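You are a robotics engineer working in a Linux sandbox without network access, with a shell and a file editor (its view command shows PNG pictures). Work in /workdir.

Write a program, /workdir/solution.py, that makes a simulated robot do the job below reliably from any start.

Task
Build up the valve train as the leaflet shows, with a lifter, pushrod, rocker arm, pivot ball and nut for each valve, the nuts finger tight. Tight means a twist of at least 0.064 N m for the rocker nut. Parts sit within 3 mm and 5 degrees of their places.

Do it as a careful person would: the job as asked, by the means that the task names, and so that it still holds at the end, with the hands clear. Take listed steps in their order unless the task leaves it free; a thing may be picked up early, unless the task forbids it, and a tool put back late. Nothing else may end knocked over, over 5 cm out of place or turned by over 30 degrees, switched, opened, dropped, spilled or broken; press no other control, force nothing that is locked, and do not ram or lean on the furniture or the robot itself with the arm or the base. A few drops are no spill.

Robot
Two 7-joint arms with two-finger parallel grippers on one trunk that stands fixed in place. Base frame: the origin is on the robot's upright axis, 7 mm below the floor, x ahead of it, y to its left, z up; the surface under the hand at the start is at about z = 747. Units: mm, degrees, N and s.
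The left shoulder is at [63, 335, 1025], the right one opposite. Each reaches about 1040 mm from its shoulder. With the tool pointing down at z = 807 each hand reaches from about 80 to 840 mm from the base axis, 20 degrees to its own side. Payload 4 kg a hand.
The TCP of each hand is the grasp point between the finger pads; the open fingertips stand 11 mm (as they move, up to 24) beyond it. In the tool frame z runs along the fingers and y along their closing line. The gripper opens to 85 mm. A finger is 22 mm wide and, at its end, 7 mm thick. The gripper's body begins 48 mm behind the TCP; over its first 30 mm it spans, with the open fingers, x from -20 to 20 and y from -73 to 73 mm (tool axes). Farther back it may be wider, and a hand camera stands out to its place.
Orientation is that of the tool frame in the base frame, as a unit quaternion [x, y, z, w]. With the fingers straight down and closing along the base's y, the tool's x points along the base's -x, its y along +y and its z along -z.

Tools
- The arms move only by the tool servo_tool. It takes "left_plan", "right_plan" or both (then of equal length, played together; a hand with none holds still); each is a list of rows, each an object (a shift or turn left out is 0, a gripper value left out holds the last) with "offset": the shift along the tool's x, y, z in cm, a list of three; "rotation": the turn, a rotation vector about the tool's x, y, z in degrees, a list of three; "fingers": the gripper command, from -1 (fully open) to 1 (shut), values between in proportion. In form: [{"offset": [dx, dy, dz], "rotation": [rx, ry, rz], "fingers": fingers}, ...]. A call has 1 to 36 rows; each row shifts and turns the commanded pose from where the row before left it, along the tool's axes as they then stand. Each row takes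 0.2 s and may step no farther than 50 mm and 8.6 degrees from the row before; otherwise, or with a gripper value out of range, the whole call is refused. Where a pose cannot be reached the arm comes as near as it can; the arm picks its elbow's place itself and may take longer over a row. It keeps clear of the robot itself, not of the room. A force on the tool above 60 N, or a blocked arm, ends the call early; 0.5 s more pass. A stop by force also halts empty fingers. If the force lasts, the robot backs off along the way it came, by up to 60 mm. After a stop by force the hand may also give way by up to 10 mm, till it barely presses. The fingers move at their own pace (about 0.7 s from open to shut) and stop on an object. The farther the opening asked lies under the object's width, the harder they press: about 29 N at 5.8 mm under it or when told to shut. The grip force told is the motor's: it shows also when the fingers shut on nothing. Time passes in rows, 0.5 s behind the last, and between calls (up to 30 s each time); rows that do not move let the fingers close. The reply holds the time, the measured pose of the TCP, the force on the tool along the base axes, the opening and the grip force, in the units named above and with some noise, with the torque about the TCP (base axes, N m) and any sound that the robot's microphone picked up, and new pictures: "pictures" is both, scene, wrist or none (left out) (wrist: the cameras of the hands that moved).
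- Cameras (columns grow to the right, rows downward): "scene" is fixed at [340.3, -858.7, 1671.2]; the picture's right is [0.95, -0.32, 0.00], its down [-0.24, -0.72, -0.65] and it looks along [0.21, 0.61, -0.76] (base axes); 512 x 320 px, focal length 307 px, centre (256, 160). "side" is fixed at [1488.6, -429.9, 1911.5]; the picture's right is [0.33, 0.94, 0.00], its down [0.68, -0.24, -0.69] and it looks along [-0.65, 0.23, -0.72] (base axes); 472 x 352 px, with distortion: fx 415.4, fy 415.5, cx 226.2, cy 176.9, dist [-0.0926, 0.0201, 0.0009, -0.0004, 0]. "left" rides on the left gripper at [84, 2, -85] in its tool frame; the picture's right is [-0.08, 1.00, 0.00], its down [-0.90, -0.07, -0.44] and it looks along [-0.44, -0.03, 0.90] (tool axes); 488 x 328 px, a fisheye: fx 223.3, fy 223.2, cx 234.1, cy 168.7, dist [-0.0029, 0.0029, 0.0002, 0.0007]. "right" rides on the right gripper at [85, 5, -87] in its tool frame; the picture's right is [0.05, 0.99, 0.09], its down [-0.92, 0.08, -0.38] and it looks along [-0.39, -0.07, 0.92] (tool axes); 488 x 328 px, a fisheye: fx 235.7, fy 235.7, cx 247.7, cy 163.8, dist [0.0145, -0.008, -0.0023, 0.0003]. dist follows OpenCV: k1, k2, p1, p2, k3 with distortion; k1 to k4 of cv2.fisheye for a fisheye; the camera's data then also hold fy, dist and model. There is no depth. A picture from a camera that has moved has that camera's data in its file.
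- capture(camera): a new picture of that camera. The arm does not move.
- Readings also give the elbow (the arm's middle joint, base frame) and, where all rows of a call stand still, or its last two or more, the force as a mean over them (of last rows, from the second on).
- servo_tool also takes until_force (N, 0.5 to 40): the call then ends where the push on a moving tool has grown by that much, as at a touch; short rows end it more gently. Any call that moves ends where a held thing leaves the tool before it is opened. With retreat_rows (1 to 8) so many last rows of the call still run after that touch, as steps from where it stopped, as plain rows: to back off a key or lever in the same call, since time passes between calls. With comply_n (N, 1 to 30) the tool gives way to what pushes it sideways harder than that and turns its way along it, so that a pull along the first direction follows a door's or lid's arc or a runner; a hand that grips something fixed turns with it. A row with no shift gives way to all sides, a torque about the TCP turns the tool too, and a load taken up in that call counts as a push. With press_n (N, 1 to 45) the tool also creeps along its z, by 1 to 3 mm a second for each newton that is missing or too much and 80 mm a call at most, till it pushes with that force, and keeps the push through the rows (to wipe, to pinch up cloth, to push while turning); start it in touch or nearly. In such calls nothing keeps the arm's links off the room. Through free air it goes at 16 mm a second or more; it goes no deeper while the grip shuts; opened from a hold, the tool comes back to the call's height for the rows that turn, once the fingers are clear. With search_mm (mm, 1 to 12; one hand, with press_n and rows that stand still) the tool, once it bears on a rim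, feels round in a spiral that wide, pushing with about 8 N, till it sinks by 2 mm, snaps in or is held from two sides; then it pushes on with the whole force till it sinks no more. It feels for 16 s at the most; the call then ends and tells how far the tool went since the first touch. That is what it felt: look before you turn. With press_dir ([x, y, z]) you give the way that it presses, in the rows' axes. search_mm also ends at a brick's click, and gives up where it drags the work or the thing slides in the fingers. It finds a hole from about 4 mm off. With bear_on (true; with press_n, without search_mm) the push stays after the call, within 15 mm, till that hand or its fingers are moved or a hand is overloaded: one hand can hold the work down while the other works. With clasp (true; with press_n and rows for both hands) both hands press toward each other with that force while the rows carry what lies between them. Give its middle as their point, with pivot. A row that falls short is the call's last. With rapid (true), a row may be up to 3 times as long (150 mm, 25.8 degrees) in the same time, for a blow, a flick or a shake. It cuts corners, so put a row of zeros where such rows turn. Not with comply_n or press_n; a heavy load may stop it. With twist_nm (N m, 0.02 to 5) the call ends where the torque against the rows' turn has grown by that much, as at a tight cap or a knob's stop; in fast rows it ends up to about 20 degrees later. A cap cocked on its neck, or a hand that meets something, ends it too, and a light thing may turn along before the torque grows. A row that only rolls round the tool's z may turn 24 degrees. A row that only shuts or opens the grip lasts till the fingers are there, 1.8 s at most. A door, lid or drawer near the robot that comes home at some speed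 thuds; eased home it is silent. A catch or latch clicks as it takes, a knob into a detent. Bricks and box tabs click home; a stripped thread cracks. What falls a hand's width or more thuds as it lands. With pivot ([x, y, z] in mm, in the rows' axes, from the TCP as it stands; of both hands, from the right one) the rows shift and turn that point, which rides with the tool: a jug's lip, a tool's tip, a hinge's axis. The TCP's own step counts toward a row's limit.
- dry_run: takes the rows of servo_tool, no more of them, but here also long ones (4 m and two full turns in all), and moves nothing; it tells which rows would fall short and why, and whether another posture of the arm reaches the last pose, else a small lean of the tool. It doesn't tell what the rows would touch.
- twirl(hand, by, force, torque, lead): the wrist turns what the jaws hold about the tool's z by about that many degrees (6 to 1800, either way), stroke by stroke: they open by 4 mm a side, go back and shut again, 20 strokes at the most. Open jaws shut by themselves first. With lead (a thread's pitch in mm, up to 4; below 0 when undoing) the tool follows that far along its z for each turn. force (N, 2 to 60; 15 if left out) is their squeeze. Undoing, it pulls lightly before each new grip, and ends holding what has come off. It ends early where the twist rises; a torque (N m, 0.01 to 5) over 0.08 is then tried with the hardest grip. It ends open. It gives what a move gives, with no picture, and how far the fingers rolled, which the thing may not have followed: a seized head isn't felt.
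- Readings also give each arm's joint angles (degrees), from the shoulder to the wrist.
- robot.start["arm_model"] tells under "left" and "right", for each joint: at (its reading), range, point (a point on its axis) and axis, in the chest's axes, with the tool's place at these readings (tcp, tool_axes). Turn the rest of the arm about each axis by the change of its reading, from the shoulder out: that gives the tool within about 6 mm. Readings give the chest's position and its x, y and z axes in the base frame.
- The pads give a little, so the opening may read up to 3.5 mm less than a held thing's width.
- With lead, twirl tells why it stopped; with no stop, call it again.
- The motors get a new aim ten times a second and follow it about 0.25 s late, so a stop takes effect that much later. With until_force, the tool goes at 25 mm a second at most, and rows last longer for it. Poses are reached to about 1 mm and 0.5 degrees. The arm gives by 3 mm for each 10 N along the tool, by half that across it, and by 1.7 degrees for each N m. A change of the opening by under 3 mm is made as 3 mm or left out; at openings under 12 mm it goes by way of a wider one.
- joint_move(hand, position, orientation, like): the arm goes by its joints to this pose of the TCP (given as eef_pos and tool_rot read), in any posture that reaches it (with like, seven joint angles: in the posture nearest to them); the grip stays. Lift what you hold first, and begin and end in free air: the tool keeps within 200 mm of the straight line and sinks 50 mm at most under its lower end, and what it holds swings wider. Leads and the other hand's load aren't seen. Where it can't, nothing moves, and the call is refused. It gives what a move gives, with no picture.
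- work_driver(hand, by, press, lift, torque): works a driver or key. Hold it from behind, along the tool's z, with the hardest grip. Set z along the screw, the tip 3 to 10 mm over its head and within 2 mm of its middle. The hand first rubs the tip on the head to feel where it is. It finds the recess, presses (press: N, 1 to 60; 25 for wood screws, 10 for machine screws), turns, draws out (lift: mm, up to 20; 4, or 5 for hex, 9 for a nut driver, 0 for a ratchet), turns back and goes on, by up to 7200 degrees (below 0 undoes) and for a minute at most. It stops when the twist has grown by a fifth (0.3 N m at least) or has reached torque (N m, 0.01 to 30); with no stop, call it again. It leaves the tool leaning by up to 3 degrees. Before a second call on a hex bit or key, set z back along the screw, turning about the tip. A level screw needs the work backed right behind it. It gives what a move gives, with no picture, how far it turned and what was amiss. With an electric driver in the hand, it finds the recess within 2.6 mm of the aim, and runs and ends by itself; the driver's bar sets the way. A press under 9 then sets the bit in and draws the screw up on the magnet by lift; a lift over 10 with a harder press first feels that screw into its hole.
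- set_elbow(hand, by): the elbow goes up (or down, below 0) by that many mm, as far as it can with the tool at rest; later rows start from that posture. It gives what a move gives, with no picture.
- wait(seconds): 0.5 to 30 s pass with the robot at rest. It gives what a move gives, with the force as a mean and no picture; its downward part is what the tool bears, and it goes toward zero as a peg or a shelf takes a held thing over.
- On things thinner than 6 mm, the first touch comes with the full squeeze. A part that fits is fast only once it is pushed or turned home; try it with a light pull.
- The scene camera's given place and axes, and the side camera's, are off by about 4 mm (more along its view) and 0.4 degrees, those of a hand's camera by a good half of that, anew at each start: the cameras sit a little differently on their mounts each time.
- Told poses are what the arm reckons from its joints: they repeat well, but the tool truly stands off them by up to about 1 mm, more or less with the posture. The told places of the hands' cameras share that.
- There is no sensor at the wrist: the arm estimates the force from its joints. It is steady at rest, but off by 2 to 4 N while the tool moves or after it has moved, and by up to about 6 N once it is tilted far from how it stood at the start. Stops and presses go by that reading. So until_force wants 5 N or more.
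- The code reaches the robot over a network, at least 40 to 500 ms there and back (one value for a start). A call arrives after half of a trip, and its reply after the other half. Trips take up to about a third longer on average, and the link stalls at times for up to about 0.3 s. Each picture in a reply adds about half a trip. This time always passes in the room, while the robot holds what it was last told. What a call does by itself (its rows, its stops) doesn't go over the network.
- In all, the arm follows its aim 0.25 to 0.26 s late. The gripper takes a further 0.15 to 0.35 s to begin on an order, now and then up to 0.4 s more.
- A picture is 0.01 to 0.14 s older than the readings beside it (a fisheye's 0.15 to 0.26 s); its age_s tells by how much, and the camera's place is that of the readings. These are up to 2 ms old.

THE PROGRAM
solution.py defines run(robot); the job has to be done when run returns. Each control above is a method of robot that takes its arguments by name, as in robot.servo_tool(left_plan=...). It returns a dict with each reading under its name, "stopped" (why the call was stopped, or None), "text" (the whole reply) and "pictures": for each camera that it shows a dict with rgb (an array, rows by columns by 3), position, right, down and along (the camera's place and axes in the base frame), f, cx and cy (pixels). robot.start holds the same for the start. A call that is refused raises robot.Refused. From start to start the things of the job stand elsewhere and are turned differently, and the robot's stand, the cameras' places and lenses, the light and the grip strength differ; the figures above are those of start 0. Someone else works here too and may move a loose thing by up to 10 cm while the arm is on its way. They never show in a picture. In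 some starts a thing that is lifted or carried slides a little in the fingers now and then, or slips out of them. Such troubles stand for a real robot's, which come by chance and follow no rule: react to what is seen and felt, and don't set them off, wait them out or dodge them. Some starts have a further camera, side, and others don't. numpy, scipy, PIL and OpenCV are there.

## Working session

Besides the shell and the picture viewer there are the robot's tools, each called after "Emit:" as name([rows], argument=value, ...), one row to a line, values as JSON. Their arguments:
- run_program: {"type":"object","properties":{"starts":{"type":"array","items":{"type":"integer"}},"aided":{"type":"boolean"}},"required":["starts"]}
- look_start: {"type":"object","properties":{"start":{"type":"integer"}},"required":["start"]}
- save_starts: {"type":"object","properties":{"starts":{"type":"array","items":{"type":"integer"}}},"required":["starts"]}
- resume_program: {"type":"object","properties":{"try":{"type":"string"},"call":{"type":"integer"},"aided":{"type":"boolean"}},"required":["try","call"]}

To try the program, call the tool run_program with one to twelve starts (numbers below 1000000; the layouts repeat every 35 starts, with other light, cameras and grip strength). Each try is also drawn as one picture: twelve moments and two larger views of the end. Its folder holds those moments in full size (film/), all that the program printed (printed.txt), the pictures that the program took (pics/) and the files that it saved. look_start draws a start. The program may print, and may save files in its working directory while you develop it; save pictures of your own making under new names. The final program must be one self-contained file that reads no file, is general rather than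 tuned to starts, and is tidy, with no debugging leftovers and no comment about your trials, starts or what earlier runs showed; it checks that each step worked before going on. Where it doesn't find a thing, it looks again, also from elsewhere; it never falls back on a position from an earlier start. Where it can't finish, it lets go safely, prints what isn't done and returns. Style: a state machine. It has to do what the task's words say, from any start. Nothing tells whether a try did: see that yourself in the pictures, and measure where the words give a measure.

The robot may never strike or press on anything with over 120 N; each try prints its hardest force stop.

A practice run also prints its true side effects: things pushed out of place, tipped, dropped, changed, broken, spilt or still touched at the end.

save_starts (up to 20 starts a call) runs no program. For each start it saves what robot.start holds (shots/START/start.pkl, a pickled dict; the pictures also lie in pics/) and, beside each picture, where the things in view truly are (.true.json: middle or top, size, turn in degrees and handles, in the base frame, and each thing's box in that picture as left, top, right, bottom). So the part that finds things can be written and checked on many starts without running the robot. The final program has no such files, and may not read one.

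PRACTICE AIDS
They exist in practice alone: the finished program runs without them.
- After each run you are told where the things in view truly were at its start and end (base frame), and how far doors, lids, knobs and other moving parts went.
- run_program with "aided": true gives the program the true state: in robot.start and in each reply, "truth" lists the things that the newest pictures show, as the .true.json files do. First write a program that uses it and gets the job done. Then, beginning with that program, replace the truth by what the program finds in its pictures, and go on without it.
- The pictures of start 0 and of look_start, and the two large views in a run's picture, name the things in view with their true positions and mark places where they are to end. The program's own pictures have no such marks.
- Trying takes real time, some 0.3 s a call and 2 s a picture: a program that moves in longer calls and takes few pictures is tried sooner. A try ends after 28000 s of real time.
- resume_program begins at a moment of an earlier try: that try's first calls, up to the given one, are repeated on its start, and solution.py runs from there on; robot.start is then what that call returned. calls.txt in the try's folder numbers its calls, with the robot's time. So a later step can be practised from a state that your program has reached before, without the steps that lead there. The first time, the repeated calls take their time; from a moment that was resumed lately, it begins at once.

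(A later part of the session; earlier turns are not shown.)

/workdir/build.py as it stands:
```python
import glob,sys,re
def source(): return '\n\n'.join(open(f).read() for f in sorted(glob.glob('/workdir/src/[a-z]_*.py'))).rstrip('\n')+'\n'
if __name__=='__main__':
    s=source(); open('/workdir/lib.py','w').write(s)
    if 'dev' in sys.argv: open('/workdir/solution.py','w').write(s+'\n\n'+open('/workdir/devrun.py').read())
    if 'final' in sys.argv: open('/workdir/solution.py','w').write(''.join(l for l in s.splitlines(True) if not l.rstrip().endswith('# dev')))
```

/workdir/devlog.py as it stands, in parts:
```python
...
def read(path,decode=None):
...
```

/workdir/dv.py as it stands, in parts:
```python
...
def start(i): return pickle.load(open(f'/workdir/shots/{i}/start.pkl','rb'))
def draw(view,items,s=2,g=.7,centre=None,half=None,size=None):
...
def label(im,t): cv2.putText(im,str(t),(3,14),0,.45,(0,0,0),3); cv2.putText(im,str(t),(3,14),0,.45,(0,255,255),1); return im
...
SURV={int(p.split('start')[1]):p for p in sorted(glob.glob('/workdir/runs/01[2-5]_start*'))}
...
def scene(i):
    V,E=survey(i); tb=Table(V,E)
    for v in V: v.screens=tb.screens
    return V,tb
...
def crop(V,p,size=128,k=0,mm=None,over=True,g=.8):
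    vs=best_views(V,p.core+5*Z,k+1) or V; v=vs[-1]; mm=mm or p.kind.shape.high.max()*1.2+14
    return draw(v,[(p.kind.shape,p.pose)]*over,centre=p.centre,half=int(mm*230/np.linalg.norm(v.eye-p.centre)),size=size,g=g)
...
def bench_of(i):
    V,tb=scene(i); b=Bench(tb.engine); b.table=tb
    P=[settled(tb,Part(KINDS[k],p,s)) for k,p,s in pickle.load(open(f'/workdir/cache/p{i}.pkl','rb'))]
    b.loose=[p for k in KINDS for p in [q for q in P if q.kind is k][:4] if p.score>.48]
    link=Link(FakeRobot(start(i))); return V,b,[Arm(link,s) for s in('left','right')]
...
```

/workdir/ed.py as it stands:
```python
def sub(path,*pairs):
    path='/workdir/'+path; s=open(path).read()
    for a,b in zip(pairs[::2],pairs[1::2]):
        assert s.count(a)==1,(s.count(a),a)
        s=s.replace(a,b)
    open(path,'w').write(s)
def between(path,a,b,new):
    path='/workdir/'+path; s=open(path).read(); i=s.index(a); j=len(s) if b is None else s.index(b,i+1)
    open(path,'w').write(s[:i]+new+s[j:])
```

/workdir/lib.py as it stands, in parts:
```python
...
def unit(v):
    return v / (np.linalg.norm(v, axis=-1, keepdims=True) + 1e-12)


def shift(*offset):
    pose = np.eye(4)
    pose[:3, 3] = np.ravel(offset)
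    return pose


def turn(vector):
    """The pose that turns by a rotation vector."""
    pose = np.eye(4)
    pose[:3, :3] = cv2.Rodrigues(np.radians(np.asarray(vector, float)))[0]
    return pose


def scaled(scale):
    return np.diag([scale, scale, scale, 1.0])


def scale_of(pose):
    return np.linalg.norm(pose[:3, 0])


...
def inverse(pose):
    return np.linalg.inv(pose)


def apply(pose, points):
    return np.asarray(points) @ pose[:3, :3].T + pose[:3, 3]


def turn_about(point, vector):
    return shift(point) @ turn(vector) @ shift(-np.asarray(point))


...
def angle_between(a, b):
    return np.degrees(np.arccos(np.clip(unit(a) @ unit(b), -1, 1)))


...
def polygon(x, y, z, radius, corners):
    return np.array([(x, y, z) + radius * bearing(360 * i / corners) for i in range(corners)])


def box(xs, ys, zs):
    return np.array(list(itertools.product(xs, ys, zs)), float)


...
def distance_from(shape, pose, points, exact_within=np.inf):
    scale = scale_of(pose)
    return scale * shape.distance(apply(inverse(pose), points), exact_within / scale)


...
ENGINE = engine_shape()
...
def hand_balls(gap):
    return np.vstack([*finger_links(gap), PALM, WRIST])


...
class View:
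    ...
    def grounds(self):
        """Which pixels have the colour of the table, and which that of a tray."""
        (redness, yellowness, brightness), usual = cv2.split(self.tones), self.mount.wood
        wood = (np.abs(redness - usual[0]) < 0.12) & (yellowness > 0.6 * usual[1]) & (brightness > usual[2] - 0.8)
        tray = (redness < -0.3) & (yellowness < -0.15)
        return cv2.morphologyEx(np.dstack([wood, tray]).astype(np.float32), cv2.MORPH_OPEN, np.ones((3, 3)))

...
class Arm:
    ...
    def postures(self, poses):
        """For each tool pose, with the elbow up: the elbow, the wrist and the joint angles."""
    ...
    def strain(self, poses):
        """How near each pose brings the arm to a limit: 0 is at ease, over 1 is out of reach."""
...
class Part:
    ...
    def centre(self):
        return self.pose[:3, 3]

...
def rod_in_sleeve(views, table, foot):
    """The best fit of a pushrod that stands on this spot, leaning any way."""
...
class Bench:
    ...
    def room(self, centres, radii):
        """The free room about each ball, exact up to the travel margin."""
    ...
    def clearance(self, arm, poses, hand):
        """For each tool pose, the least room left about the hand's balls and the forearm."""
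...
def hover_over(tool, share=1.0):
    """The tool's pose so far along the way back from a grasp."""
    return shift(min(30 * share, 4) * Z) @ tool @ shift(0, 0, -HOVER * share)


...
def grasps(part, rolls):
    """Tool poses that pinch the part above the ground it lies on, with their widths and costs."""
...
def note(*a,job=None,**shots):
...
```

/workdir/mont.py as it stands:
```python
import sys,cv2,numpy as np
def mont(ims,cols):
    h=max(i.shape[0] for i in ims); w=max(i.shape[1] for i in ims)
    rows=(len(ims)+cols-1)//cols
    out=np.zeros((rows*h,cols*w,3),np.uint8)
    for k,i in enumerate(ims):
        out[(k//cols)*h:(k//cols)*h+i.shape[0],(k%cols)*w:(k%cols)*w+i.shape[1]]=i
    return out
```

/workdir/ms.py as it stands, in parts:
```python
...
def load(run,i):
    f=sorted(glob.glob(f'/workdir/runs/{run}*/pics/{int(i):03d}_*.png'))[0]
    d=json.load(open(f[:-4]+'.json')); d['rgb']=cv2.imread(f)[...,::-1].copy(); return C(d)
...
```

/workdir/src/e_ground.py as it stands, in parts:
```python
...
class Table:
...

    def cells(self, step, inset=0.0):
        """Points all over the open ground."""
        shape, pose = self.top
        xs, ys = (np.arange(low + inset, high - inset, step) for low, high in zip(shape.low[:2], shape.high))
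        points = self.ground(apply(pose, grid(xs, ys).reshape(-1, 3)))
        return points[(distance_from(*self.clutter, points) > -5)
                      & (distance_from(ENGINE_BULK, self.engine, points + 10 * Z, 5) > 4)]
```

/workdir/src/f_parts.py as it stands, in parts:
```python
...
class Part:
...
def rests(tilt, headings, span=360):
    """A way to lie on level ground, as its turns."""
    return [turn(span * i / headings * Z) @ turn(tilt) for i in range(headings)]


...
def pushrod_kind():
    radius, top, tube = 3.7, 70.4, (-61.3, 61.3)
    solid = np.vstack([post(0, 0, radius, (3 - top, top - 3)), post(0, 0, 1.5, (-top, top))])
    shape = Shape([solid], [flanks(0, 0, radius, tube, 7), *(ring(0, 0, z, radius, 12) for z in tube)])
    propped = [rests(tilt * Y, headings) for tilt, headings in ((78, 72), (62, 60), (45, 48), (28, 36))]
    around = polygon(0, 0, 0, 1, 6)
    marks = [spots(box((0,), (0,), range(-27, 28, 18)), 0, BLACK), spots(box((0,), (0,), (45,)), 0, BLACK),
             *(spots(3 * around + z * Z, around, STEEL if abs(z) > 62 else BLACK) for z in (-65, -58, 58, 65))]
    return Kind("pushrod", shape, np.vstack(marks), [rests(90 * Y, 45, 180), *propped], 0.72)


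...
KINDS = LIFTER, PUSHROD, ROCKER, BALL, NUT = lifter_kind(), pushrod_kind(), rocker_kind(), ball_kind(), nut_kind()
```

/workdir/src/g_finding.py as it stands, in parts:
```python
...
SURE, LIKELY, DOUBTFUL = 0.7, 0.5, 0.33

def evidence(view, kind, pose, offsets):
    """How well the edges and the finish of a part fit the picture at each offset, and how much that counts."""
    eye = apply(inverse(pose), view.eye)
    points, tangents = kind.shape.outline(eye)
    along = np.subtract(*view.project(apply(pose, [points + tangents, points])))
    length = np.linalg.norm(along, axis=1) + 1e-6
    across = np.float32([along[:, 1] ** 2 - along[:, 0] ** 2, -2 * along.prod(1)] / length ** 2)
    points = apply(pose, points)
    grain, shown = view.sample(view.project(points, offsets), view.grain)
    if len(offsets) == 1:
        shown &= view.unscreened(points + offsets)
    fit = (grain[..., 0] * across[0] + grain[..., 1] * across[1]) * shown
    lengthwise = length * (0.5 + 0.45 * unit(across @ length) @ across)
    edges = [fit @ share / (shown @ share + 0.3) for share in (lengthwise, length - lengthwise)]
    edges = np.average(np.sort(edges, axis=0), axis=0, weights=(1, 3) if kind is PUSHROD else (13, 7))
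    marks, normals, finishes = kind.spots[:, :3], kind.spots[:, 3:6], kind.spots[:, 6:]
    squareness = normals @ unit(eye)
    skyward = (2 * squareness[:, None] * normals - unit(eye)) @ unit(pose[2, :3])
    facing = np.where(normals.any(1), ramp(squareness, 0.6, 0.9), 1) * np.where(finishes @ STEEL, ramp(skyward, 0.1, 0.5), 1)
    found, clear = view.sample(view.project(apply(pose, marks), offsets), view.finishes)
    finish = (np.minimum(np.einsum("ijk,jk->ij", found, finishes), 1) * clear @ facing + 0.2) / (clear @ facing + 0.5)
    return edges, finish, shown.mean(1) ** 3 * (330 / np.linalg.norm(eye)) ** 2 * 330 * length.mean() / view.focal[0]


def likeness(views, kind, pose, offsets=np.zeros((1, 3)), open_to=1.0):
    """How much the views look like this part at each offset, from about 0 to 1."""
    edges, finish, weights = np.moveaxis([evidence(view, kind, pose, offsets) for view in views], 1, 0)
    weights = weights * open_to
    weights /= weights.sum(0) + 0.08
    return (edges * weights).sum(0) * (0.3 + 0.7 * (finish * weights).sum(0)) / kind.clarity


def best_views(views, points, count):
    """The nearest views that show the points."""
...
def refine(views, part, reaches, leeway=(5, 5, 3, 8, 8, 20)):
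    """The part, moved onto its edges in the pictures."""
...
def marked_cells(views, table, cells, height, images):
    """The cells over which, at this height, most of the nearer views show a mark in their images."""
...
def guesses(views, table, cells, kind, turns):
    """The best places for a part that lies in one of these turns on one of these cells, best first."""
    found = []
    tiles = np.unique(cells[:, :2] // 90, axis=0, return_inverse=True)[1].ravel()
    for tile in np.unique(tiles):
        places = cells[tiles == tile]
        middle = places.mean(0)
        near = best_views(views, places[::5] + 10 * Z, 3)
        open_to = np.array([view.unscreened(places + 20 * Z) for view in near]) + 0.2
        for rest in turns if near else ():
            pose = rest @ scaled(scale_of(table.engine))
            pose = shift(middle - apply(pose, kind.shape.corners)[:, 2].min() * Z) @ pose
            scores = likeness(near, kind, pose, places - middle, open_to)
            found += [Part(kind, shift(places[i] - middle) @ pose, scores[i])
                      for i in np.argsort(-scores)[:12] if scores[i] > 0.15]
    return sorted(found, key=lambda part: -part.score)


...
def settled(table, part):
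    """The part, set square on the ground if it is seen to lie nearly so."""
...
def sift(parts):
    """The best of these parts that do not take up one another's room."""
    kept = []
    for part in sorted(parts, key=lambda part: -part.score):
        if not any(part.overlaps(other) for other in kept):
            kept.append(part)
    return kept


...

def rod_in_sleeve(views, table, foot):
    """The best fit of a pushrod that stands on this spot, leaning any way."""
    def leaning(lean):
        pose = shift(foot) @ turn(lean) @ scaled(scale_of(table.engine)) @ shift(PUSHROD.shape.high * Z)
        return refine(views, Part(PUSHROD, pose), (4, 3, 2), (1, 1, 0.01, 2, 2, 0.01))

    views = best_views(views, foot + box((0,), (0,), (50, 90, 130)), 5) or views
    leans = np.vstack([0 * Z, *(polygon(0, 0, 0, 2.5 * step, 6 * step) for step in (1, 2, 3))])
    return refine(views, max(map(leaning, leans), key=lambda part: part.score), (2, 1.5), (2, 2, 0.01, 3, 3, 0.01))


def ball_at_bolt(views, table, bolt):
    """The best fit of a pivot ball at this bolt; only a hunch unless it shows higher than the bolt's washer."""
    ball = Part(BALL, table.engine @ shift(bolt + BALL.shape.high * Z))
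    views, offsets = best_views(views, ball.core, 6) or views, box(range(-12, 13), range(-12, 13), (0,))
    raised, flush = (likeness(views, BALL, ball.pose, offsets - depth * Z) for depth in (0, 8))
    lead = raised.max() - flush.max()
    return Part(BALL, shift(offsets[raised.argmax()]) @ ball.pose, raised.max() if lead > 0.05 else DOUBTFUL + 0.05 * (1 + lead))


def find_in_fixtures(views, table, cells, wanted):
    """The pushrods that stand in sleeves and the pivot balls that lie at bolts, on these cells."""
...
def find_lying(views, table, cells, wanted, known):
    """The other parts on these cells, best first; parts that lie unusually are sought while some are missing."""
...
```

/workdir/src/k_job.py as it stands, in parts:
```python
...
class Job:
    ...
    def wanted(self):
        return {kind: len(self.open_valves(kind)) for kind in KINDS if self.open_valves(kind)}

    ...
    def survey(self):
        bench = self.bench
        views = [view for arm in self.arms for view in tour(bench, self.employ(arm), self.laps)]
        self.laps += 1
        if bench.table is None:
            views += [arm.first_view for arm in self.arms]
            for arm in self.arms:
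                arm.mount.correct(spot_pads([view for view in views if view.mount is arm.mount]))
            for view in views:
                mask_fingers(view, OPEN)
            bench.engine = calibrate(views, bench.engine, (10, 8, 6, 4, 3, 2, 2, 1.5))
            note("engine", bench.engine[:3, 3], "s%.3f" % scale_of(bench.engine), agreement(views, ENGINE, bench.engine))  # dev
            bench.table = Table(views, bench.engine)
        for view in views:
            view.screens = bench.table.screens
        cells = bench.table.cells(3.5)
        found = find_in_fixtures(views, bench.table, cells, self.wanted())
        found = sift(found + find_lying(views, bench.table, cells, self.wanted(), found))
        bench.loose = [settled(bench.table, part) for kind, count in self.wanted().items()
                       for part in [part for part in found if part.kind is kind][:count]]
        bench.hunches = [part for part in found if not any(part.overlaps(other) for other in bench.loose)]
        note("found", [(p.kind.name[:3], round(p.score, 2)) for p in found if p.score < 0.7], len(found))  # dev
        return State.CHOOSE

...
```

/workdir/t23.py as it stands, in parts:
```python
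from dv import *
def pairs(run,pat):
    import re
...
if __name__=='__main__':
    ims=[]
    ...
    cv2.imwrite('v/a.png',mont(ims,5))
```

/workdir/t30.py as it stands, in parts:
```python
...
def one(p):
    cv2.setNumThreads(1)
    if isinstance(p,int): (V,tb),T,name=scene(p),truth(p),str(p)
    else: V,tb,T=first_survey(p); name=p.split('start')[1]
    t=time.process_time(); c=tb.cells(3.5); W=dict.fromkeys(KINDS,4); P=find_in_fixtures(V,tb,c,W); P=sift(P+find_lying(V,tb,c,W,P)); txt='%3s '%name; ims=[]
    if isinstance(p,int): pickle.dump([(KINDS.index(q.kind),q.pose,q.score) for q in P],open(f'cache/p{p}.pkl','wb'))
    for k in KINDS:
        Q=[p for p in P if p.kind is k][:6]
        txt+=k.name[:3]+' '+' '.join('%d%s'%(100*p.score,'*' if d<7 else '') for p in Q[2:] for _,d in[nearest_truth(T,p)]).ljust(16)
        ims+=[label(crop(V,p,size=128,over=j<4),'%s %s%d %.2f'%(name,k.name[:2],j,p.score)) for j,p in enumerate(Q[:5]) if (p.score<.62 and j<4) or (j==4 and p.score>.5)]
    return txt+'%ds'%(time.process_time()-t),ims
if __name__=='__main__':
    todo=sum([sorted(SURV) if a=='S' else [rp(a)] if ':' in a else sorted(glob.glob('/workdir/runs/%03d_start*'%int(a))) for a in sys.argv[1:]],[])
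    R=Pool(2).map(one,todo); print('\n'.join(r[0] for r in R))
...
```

View /workdir/v/a.png

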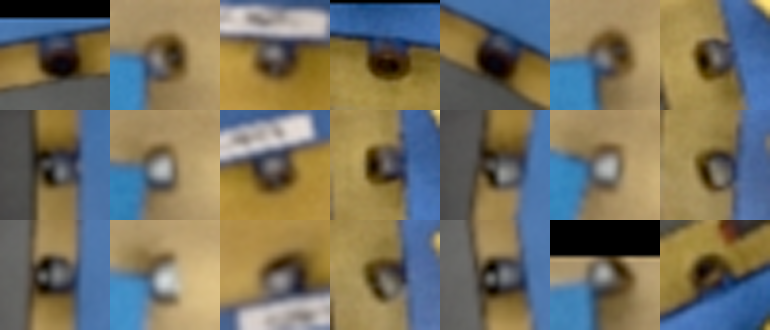

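```bash
cd /workdir && python - <<'EOF'
from ed import *
sub('src/f_parts.py','radius, top, tube = 3.7,','radius, top, tube = 3.9,','for z in (-65, -58, 58, 65))','for z in (-66, -65, -58, 58, 65, 66))')
sub('src/g_finding.py','''    return refine(views, max(map(leaning, leans), key=lambda part: part.score), (2, 1.5), (2, 2, 0.01, 3, 3, 0.01))
''','''    rod = refine(views, max(map(leaning, leans), key=lambda part: part.score), (2, 1.5), (2, 2, 0.01, 3, 3, 0.01))
    return replace(rod, score=1.8 * rod.score)
''','''"""The best fit of a pushrod that stands on this spot, leaning any way."""''','''"""The best fit of a pushrod that leans any way in a sleeve, where little evidence is needed."""''')
open('src/g_finding.py','a').write('''

def blots(views, table, cells, known):
    """The middles of the marks on the bare table and trays that the known parts do not explain."""
    images = [np.minimum(cv2.dilate(1 - view.grounds.sum(2), np.ones((3, 3))), 4 * view.bustle) for view in views]
    cells = marked_cells(views, table, cells[table.plain(cells)], 6, images)
    for part in known:
        cells = cells[distance_from(part.kind.shape, part.pose, cells + 6 * Z, 12) > 10]
    while len(cells):
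        apart = np.linalg.norm(cells[:, None] - cells, axis=2)
        apart = apart[(apart < 10).sum(1).argmax()]
        if np.sum(apart < 10) < 4:
            return
        note("blot", np.sum(apart < 10), cells[apart < 10].mean(0))  # dev
        yield cells[apart < 10].mean(0)
        cells = cells[apart > 25]


def find_parts(views, table, wanted):
    """All that may be a wanted part anywhere on the table, best first."""
    cells = table.cells(3.5)
    found = find_in_fixtures(views, table, cells, wanted)
    found = sift(found + find_lying(views, table, cells, wanted, found))
    known = [part for part in found if part.score > LIKELY]
    places = list(itertools.islice(blots(views, table, cells, known), 5))
    for kind, count in wanted.items():
        if sum(part.kind is kind and part.score > SURE for part in known) < count:
            guesses_ = [Part(kind, shift(place) @ kind.rests[0][0] @ scaled(scale_of(table.engine)), LIKELY) for place in places]
            found = [part for part in found if part.kind is not kind] + sift(guesses_ + [part for part in found if part.kind is kind])
    return sorted((replace(settled(table, part), score=part.score) for part in found), key=lambda part: -part.score)
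''')
sub('src/e_ground.py','''    def cells(self, step''','''    def plain(self, points):
        """Whether each point on the ground is clear of the engine, the clutter, the table's edge and the trays' labels."""
        plain = (distance_from(*self.top, points) < -15) & (distance_from(*self.clutter, points) > 12)
        for shape, pose in self.trays:
            plain &= (distance_from(shape, pose, points - Z, 3) > 0) | (apply(inverse(pose), points)[:, 0] > shape.low[0] + 25)
        return plain & (distance_from(ENGINE, self.engine, points, 5) > 4)

    def cells(self, step''')
sub('src/k_job.py','''        cells = bench.table.cells(3.5)
        found = find_in_fixtures(views, bench.table, cells, self.wanted())
        found = sift(found + find_lying(views, bench.table, cells, self.wanted(), found))
''','''        found = find_parts(views, bench.table, self.wanted())
''')
sub('t30.py','c=tb.cells(3.5); W=dict.fromkeys(KINDS,4); P=find_in_fixtures(V,tb,c,W); P=sift(P+find_lying(V,tb,c,W,P))','P=find_parts(V,tb,dict.fromkeys(KINDS,4))')
EOF
cat > t31.py <<'EOF'
from t30 import *
def f(x):
    cv2.setNumThreads(1)
    V,tb=scene(x); P=[Part(KINDS[k],p,s) for k,p,s in pickle.load(open(f'cache/p{x}.pkl','rb'))]; P=[p for p in P if (p.score>.5 if p.kind is not PUSHROD else p.upright)]
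    N=[]; lib.note=lambda *a:N.append(a[1])
    B=list(blots(V,tb,tb.cells(3.5),P))
    return [label(crop(V,Part(BALL,shift(b)),size=100,over=False),'%d n%d'%(x,n)) for b,n in list(zip(B,N))[:6]]
ims=sum(Pool(2).map(f,sorted(SURV)),[]); print(len(ims)); cv2.imwrite('v/a.png',mont(ims,16))
EOF
python t31.py
```

```text
126
```

View /workdir/v/a.png

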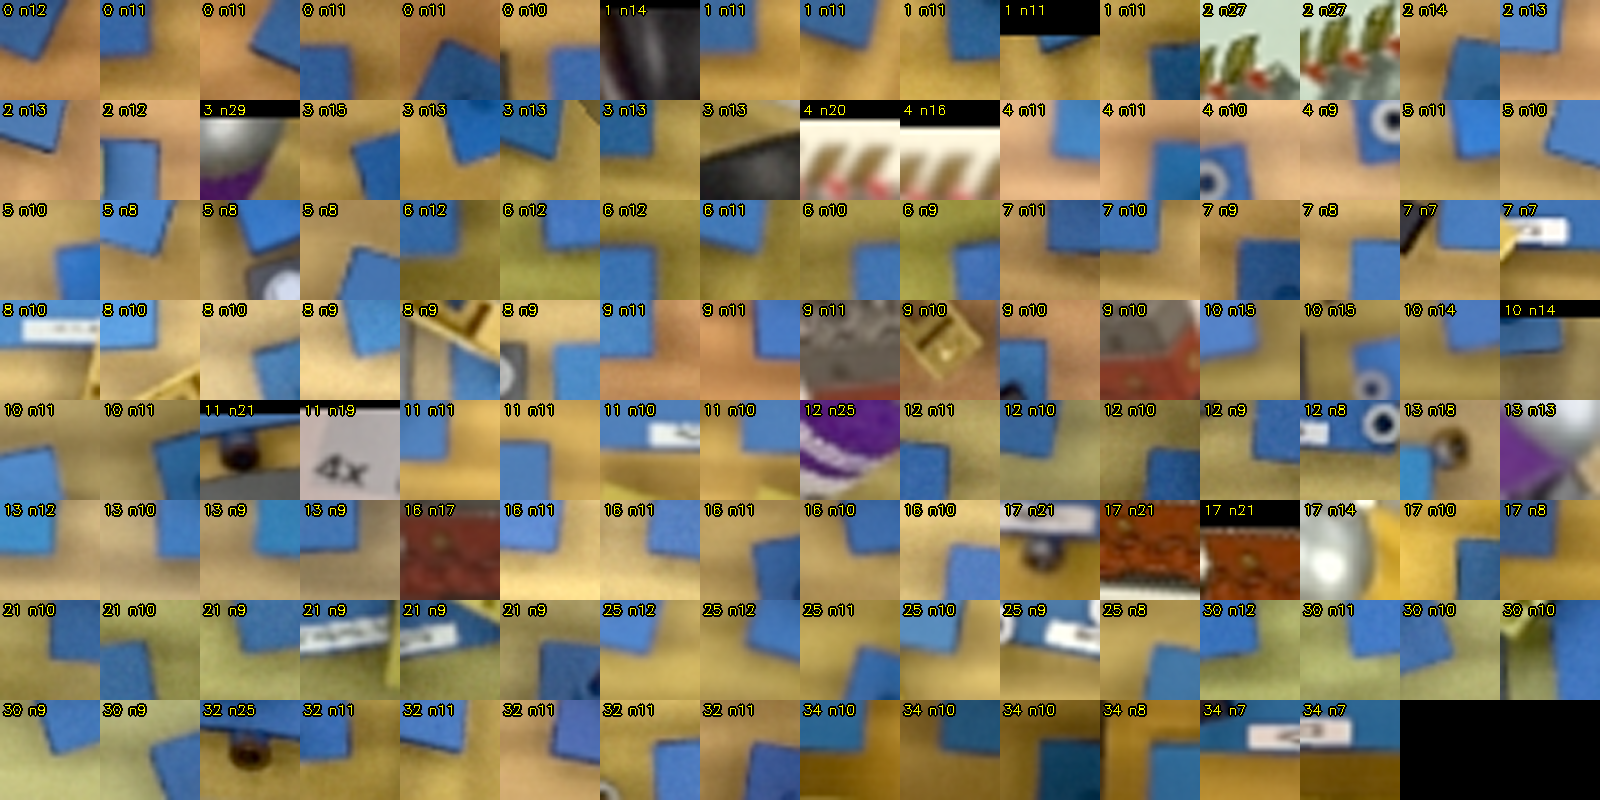

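```bash
cd /workdir && python - <<'EOF'
from ed import *
sub('src/g_finding.py','''        if np.sum(apart < 10) < 4:
            return
        note("blot", np.sum(apart < 10), cells[apart < 10].mean(0))  # dev
        yield cells[apart < 10].mean(0)
        cells = cells[apart > 25]
''','''        blot, cells = cells[apart < 10], cells[apart > 25]
        if len(blot) < 9:
            return
        for view in best_views(views, blot + 8 * Z, 1):
            if distance_from(*table.clutter, np.linspace(blot[0], view.eye, 40)).min() > 0:
                note("blot", len(blot), blot.mean(0))  # dev
                yield blot.mean(0)
''')
sub('src/e_ground.py','''            plain &= (distance_from(shape, pose, points - Z, 3) > 0) | (apply(inverse(pose), points)[:, 0] > shape.low[0] + 25)
''','''            local = apply(inverse(pose), points)[:, :2]
            beyond = np.abs(local) - shape.high[:2]
            plain &= (np.linalg.norm(beyond, axis=1) > 6) & ((beyond.max(1) > 0) | (local[:, 0] > shape.low[0] + 25))
''',"the table's edge and the trays' labels","the table's edge and the trays' corners and labels")
EOF
python t31.py; cat t16.py; grep -A6 -E "^(30|34) " layouts.txt
```

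```text
21
from dv import *
from multiprocessing import Pool
def one(i):
    cv2.setNumThreads(1); V,b,arms=bench_of(i); t=time.time(); out=[]; ims=[]
    for k in KINDS:
        for p in [q for q in b.loose if q.kind is k]:
            t1=time.time(); pl=[direct_plan(b,a,p,[1,2,0,3]) for a in arms]
            c=min([x.cost for x in pl if x],default=99)
            if c>55 or len(sys.argv)==2:
                st=[shifting_plan(b,a,p) for a in arms]
                out.append('%d %s %s s%.2f tilt%d | %s | %s | %.1fs'%(i,k.name[:3],apply(inverse(b.engine),p.centre).round(),p.score,angle_between(p.pose[:3,2],Z),' ; '.join(describe(x) for x in pl),' ; '.join(describe(x) for x in st),time.time()-t1))
                if not any(st): ims.append(label(crop(V,p,size=200,mm=60,over=False),'%d %s'%(i,k.name[:3])))
        b.loose=[q for q in b.loose if q.kind is not k]
        for v in range(4): b.fitted[k,v]=Part(k,on_valve(b.engine,v,FITTINGS[k].seat),1)
    return '\n'.join(out+['   (%d: %.0fs)'%(i,time.time()-t)]),ims
R=Pool(2).map(one,list(map(int,sys.argv[1:])) or sorted(SURV)); print('\n'.join(r[0] for r in R))
ims=sum((r[1] for r in R),[])
if ims: cv2.imwrite('v/a.png',mont(ims,8))
30 4 cams
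   hydrauli [21, 21, 49] (580,223,774 y104 t0) (398,124,774 y-177 t0) (579,49,782 y-164 t0) (595,388,774 y-46 t0)
   pivot ba [19, 19, 11] (449,-124,755 y-178 t0) (739,-349,755 y99 t0) (522,-354,765 y111 t0) (435,-271,755 y152 t0)
   pressed  [26, 76, 18] (628,-256,768 y-127 t0) (510,-555,759 y-157 t0) (774,-410,759 y-51 t0) (602,-432,768 y55 t0)
   pushrod [8, 8, 138] (496,255,829 y-71 t1) (512,208,829 y-71 t1) (529,161,829 y-71 t1) (545,115,829 y-71 t1)
31 4 cams
   hydrauli [22, 22, 51] (587,144,762 y-76 t0) (653,198,762 y14 t0) (404,-112,762 y-92 t0) (382,267,773 y-145 t0)
--
34 4 cams
   hydrauli [23, 23, 54] (439,33,771 y-160 t0) (614,226,763 y-86 t0) (424,378,763 y64 t0) (547,240,774 y-35 t0)
   pivot ba [21, 21, 12] (569,-70,750 y8 t0) (300,-150,742 y-125 t0) (315,-231,742 y83 t0)
   pressed  [28, 83, 19] (378,5,751 y170 t23) (498,-464,756 y-160 t0) (641,-223,746 y-28 t0) (251,-458,746 y177 t0)
   pushrod [9, 8, 151] (514,280,822 y-155 t5) (521,219,822 y-93 t1) (508,165,822 y-103 t7) (515,111,822 y-93 t1)
   rocker n [17, 20, 26] (564,-350,744 y-55 t90)
35 4 cams
```

View /workdir/v/a.png

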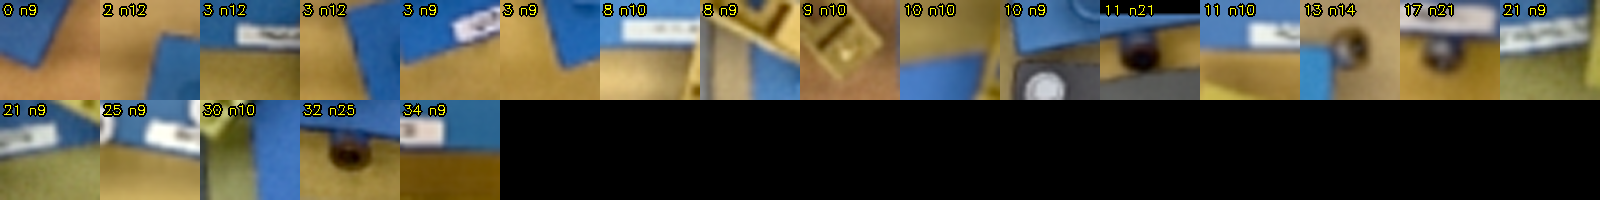

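```bash
cd /workdir && sed -i "s/todo=sum(\[sorted(SURV) if a=='S' else/todo=sum([sorted(SURV) if a=='S' else [int(a[1:])] if a[0]=='s' else/" t30.py && python t30.py s30 s34 s6 s8 && cat > t32.py <<'EOF'
from dv import *
ims=[]
for i in (30,34,6,8):
    V,b,arms=bench_of(i); print(i,b.engine[:3,3],scale_of(b.engine))
    for p in b.loose:
        q=apply(inverse(b.engine),p.centre)
        if p.kind in(BALL,NUT) and abs(q[0])<100 and abs(q[1])<150:
            print('  ',p.kind.name,q.round(),(inverse(b.engine)@p.pose)[:3,2].round(2)); ims+=[label(crop(V,p,size=200,mm=60,k=k,over=False),'%d %s'%(i,p.kind.name[:3])) for k in (0,)]
cv2.imwrite('v/a.png',mont(ims,8))
EOF
python t32.py
```

```text
 30 lif 99* 97*         pus 95* 92*         roc 88* 86*         piv 84* 69* 50 39   nut 71 62 50 44     24s
 34 lif 105* 86*        pus 86* 61 56 53*   roc 96* 91* 35      piv 88* 86 37 36    nut 96 95           30s
  6 lif 108* 95*        pus 88* 88*         roc 86* 82* 39      piv 92* 89* 36 36   nut 74 58           16s
  8 lif 117* 117*       pus 98* 71*         roc 91* 87*         piv 78 72* 37 37    nut 91 90           13s
30 [601.76 -85.75 749.35] 0.9819746700261583
   nut [ 83. -95.  16.] [ 1.   -0.08 -0.  ]
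   nut [  18. -128.   16.] [-0.71  0.7  -0.  ]
34 [ 484.37 -106.34  735.78] 1.0736057348144898
   pivot ball [77. 39. 14.] [-0.  0.  1.]
   pivot ball [  11. -134.   14.] [-0. -0.  1.]
6 [508.2  257.66 739.56] 1.0483137852074311
   nut [-87. 126.  16.] [0.99 0.17 0.  ]
8 [ 500.26 -191.68  731.92] 1.018137935680503
   pivot ball [ 85. -68.  14.] [-0.  0.  1.]
```

View /workdir/v/a.png

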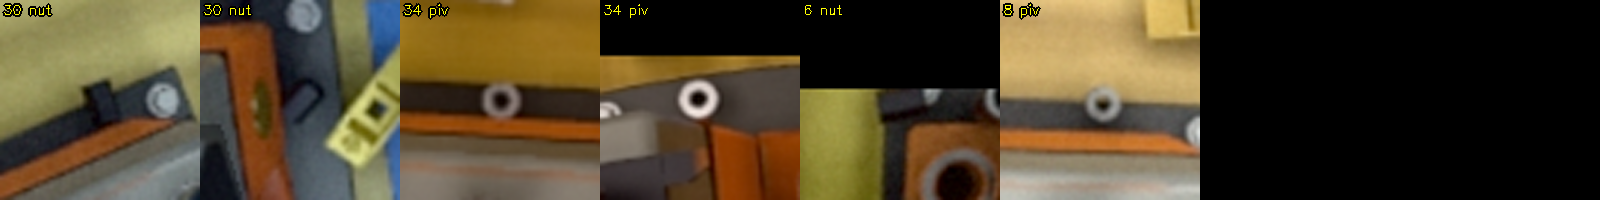

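```bash
cd /workdir && python - <<'EOF'
from ed import *
sub('src/g_finding.py','''        pose = shift(foot) @ turn(lean) @ scaled(scale_of(table.engine)) @ shift(PUSHROD.shape.high * Z)
''','''        pose = shift(foot) @ turn_about(18 * Z, lean) @ scaled(scale_of(table.engine)) @ shift(PUSHROD.shape.high * Z)
''')
EOF
python t30.py s34 s8; python t16.py 30 34
```

```text
 34 lif 105* 86*        pus 85* 61 56 50    roc 96* 91* 35      piv 88* 86 37 36    nut 96 95           29s
  8 lif 117* 117*       pus 98* 72*         roc 91* 87*         piv 78 72* 37 37    nut 91 90           14s
30 nut [ 83. -95.  16.] s0.72 tilt90 | - ; - | - ; - | 4.9s
30 nut [  18. -128.   16.] s0.63 tilt90 | - ; - | - ; - | 4.5s
   (30: 42s)
34 pus [-88.  63.  16.] s0.61 tilt93 | l c95 p-38 r-30 w8 o15 v1 ; - | l c61 p+0 r39 w12 o15 vNone ; r c68 p+0 r24 w12 o15 vNone | 16.4s
34 piv [77. 39. 14.] s0.89 tilt0 | - ; - | - ; - | 5.4s
   (34: 52s)
```

```bash
cd /workdir && cat > t32.py <<'EOF'
from dv import *
ims=[]
for i in (34,8,16):
    V,tb=scene(i); L=devlog.read(SURV[i]+'/log.pkl',0)
    print({tuple(t['centre']+[t.get('tilt')]) for e in L[20:] for t in e[2].get('truth',[]) if 'pushrod' in t['name']})
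    R=[rod_in_sleeve(V,tb,f) for f in tb.sleeves]; print([(r.centre.round(),round(r.score,2),angle_between(r.pose[:3,2],Z).round()) for r in R]); print(np.round(tb.sleeves))
    c=np.mean(tb.sleeves,0)+60*Z
    if i==34: ims+=[draw(v,[(r.kind.shape,r.pose) for r in R],centre=c,half=75,size=400) for v in best_views(V,c[None],4)]
cv2.imwrite('v/a.png',mont(ims,4))
EOF
python t32.py | sed 's/np.float64//g; s/array//g'
```

```text
{(514.0, 280.0, 822.0, 5), (521.0, 219.0, 822.0, 1), (515.0, 111.0, 822.0, 1), (508.0, 165.0, 822.0, 7)}
[(([516., 111., 822.]), (1.19), (1.0)), (([510., 163., 822.]), (0.85), (2.0)), (([521., 219., 822.]), (1.26), (1.0)), (([519., 277., 822.]), (0.49), (5.0))]
[[515. 110. 747.]
 [518. 165. 747.]
 [521. 219. 747.]
 [524. 273. 747.]]
{(528.0, 29.0, 815.0, 1), (489.0, 178.0, 815.0, 1), (515.0, 79.0, 815.0, 1), (491.0, 126.0, 815.0, 3)}
[(([528.,  29., 814.]), (1.12), (2.0)), (([515.,  79., 814.]), (1.03), (1.0)), (([496., 129., 814.]), (0.73), (4.0)), (([489., 178., 814.]), (0.98), (1.0))]
[[527.  28. 742.]
 [514.  78. 742.]
 [502. 128. 742.]
 [489. 178. 742.]]
{(567.0, 95.0, 827.0, 1), (575.0, 44.0, 827.0, 1), (590.0, -13.0, 827.0, 5), (559.0, 146.0, 827.0, 1)}
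[(([589.,  -8., 827.]), (0.77), (4.0)), (([576.,  43., 827.]), (0.91), (2.0)), (([567.,  93., 827.]), (0.94), (1.0)), (([560., 144., 827.]), (0.9), (2.0))]
[[586.  -9. 756.]
 [579.  43. 756.]
 [571.  94. 756.]
 [563. 145. 756.]]
```

View /workdir/v/a.png

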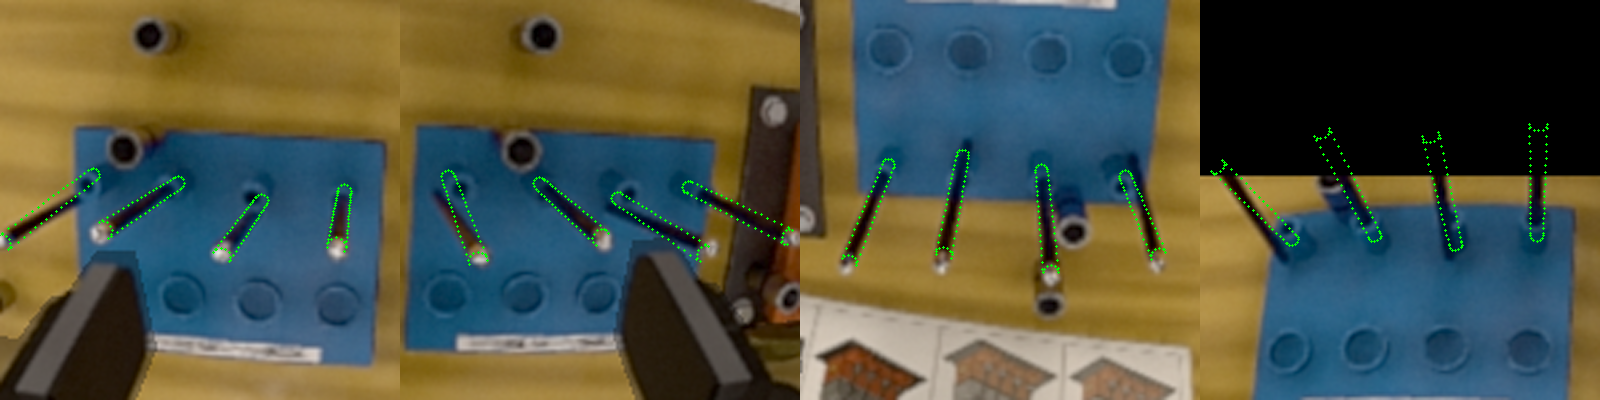

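```bash
cd /workdir && python - <<'EOF'
from ed import *
between('src/g_finding.py','def rod_in_sleeve','def ball_at_bolt','''def rod_in_sleeve(views, table, foot):
    """The best fit of a pushrod that leans any way in or against a sleeve, where little evidence is needed."""
    def leaning(lean):
        pose = shift(foot) @ turn(lean) @ scaled(scale_of(table.engine)) @ shift(PUSHROD.shape.high * Z)
        scores = likeness(views, PUSHROD, pose, offsets)
        return Part(PUSHROD, shift(offsets[scores.argmax()]) @ pose, scores.max())

    views = best_views(views, foot + box((0,), (0,), (50, 90, 130)), 5) or views
    offsets = box(np.arange(-12, 13, 1.5), np.arange(-12, 13, 1.5), (0,))
    leans = np.vstack([0 * Z, *(polygon(0, 0, 0, 2.5 * step, 6 * step) for step in (1, 2, 3))])
    rods = [refine(views, rod, (3, 2, 1.5), (2, 2, 0.01, 3, 3, 0.01)) for rod in best_first(map(leaning, leans))[:5]]
    rod = best_first(rods)[0]
    return replace(rod, score=1.6 * rod.score)


''')
sub('src/g_finding.py','def evidence(','''def best_first(parts):
    return sorted(parts, key=lambda part: -part.score)


def evidence(''','    return sorted(found, key=lambda part: -part.score)','    return best_first(found)','for part in sorted(parts, key=lambda part: -part.score):','for part in best_first(parts):','return sorted((replace(settled(table, part), score=part.score) for part in found), key=lambda part: -part.score)','return best_first(replace(settled(table, part), score=part.score) for part in found)')
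EOF
python t32.py | sed 's/np.float64//g; s/array//g' | grep '^\[(('; python t27.py 18 pushrod; cat > t33.py <<'EOF'
from dv import *
V,b,arms=bench_of(34); p=next(p for p in b.loose if p.kind is BALL and apply(inverse(b.engine),p.centre)[0]>70 and abs(apply(inverse(b.engine),p.centre)[1])<50)
b.loose=[p]
tools,widths,costs=grasps(p,(0,)); H=hand_balls(round(widths[0]+7))
for a in arms:
    st=np.maximum(a.strain(tools),a.strain(hover_over(tools))); cl=b.clearance(a,tools,H)
    for i in np.argsort(-cl)[:60:10]:
        r=b.room(apply(tools[i],H[:,:3]),H[:,3]); print(a.side,'%.1f %.2f'%(cl[i],st[i]),tools[i,:3,2],tools[i,:3,0],H[r.argmin()],a.postures(tools[i])[2].round())
EOF
python t33.py
```

```text
[(([516., 111., 822.]), (1.06), (1.0)), (([508., 164., 822.]), (1.09), (6.0)), (([521., 219., 822.]), (1.12), (1.0)), (([513., 279., 822.]), (0.96), (4.0))]
[(([527.,  29., 814.]), (1.0), (2.0)), (([515.,  79., 814.]), (0.92), (0.0)), (([491., 126., 814.]), (0.99), (2.0)), (([490., 178., 814.]), (0.88), (1.0))]
[(([591., -14., 827.]), (1.18), (5.0)), (([576.,  43., 827.]), (0.81), (2.0)), (([567.,  93., 827.]), (0.83), (1.0)), (([560., 144., 827.]), (0.8), (2.0))]
018_start14 203 pushr true None est 0.91 [ -5.3 -67.9   4.6] t89
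018_start14 237 pushr true t1 est 0.46 [-6.7  6.7 -8.3] t26
018_start24 210 pushr true t8 est 0.84 [ 14.7 -18.5  -2.7] t6
018_start24 224 pushr true t3 est 0.72 [-0.5 -0.5 -0.5] t4
018_start24 228 pushr true t3 est 0.68 [ 1.9 28.4 -0.5] t3
018_start24 234 pushr true t3 est None
018_start24 240 pushr true t3 est 0.91 [-4.3 -3.1 -0.5] t4
018_start24 246 pushr true t3 est 1.01 [ 0.7 -3.5 -0.5] t3
018_start24 283 pushr true t3 est None
018_start24 299 pushr true t3 est None
018_start24 335 pushr true None est 0.56 [-19.3  34.2  57.1] t54
018_start24 419 pushr true t3 est None
018_start24 455 pushr true None est 0.50 [30.4 -7.8 49.8] t33
57 0.4s each
left -4.1 5.56 [-0.5   0.29 -0.82] [ 0.71 -0.41 -0.57] [  7.   -59.45 -70.35   8.  ] [[-36.  86.   0.   9.  -4. 120.  -7.]]
left -7.4 6.23 [-0.56  0.32 -0.77] [-0.66  0.38  0.64] [  7.7  -17.3   20.57   3.3 ] [[-36.  87.   0.   9.  -5. 124. 173.]]
left -8.3 4.67 [-0.35  0.35 -0.87] [ 0.61 -0.61 -0.5 ] [ -7.    39.7  -27.13   8.  ] [[-39.  85.   0.   9.   3. 116.   6.]]
left -9.1 6.16 [-0.56  0.32 -0.77] [ 0.66 -0.38 -0.64] [-7.7  17.3  20.57  3.3 ] [[-36.  88.   0.   9.  -5. 123.  -7.]]
left -9.5 6.96 [-0.61  0.35 -0.71] [ 0.61 -0.35 -0.71] [  7.   -59.45 -70.35   8.  ] [[-36.  88.   0.   9.  -5. 128.  -7.]]
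left -10.0 3.61 [-0.37  0.21 -0.91] [ 0.78 -0.45 -0.42] [  60.  -28. -150.   25.] [[-37.  84.   0.   9.  -3. 112.  -7.]]
right -4.1 0.59 [-0.5   0.29 -0.82] [ 0.71 -0.41 -0.57] [  7.   -59.45 -70.35   8.  ] [[14. 74.  0. 38. 23. 94. 40.]]
right -6.4 1.24 [-0.58  0.58 -0.57] [-0.41  0.41  0.82] [ -7.    44.64 -37.94   8.  ] [[   6.   84.    0.   30.   41.  104. -133.]]
right -7.6 0.11 [-0.5   0.5  -0.71] [ 0.5  -0.5  -0.71] [-7.7  17.3  20.57  3.3 ] [[ 8. 74.  0. 44. 34. 92. 45.]]
right -8.2 0.00 [-0.43  0.25 -0.87] [ 0.75 -0.43 -0.5 ] [  60.  -28. -150.   25.] [[15. 69.  0. 46. 21. 87. 40.]]
right -9.0 0.00 [-0.41  0.41 -0.82] [ 0.58 -0.58 -0.57] [-7.7  17.3  20.57  3.3 ] [[11. 67.  0. 54. 29. 81. 46.]]
right -9.4 1.57 [-0.61  0.61 -0.5 ] [-0.35  0.35  0.87] [  7.7  -17.3   20.57   3.3 ] [[   5.   88.    0.   24.   45.  109. -131.]]
```

```bash
cd /workdir && cat > t33.py <<'EOF'
from dv import *
V,b,arms=bench_of(34); p=next(p for p in b.loose if p.kind is BALL and apply(inverse(b.engine),p.centre)[0]>70 and abs(apply(inverse(b.engine),p.centre)[1])<50)
b.loose=[p]; a=arms[1]
tools,widths,costs=grasps(p,(0,)); H=hand_balls(round(widths[0]+7))
k=(np.abs(tools[:,:3,1]@unit(b.engine[:3,1]))>.98)&(tools[:,0,0]>0); tools=tools[k]
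st=np.maximum(a.strain(tools),a.strain(hover_over(tools))); cl=b.clearance(a,tools,H)
for i in np.argsort(-cl)[:6]:
    r=b.room(apply(tools[i],H[:,:3]),H[:,3]); print(a.side,'%.1f %.2f'%(cl[i],st[i]),tools[i,:3,2],H[r.argmin()],apply(inverse(b.engine)@tools[i],H[r.argmin(),:3]))
R=b.table.clutter[0]; i0=int((60-R.low[0])/10); j=int((40-R.low[1])/10)
print(R.heights[i0:i0+24:2,j-12:j+13:2].astype(int))
d=start(34); cv2.imwrite('v/a.png',np.hstack([cv2.resize(d['pictures'][c]['rgb'][...,::-1],(720,480)) for c in ('scene','side')]))
EOF
python t33.py
```

```text
right -19.0 0.00 [-0.17  0.   -0.98] [ 81.   0. -99.  27.] [176.62  44.39 113.92]
right -19.4 0.00 [-0.17  0.   -0.98] [ 81.   0. -99.  27.] [176.14  44.36 111.16]
right -20.1 0.00 [-0.17  0.   -0.98] [-41. -10. -95.  13.] [ 60.88  47.13 129.98]
right -20.3 0.00 [-0.17  0.   -0.98] [ 81.   0. -99.  27.] [175.65  44.33 108.41]
right -20.6 0.00 [-0.26  0.   -0.97] [-41. -10. -95.  13.] [ 60.45  47.1  131.95]
right -20.6 0.00 [-0.17  0.   -0.98] [-41. -10. -95.  13.] [ 60.4   47.1  127.23]
[[  0   0   0   0   0   0   0   0   0   0   0   0   0]
 [  0   0   0   0   0   0   0   0   0   0   0   0   0]
 [  0   0   0   0   0   0   0   0   0   0   0   0   0]
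 [  0   0   0   0   0   0   0   0   0   0   0   0   0]
 [  0   0   0   0   0   0  30  40  36  32  28   0   0]
 [  0   0   0   0   0   0  50  75  72  68  64  60  57]
 [  0   0   0   0   0   0  50 111 108 104 100  96  92]
 [  0   0   0   0   0   0 151 147   0   0 136 132 128]
 [  0   0   0   0   0   0 187 183 179 175 172 168 164]
 [  0   0   0   0   0   0 222 219 215 211 207 204 200]
 [  0   0   0   0   0  60  60 254 251 247 243 239 236]
 [  0   0   0   0   0  40  40  90 110 283 279 275 271]]
```

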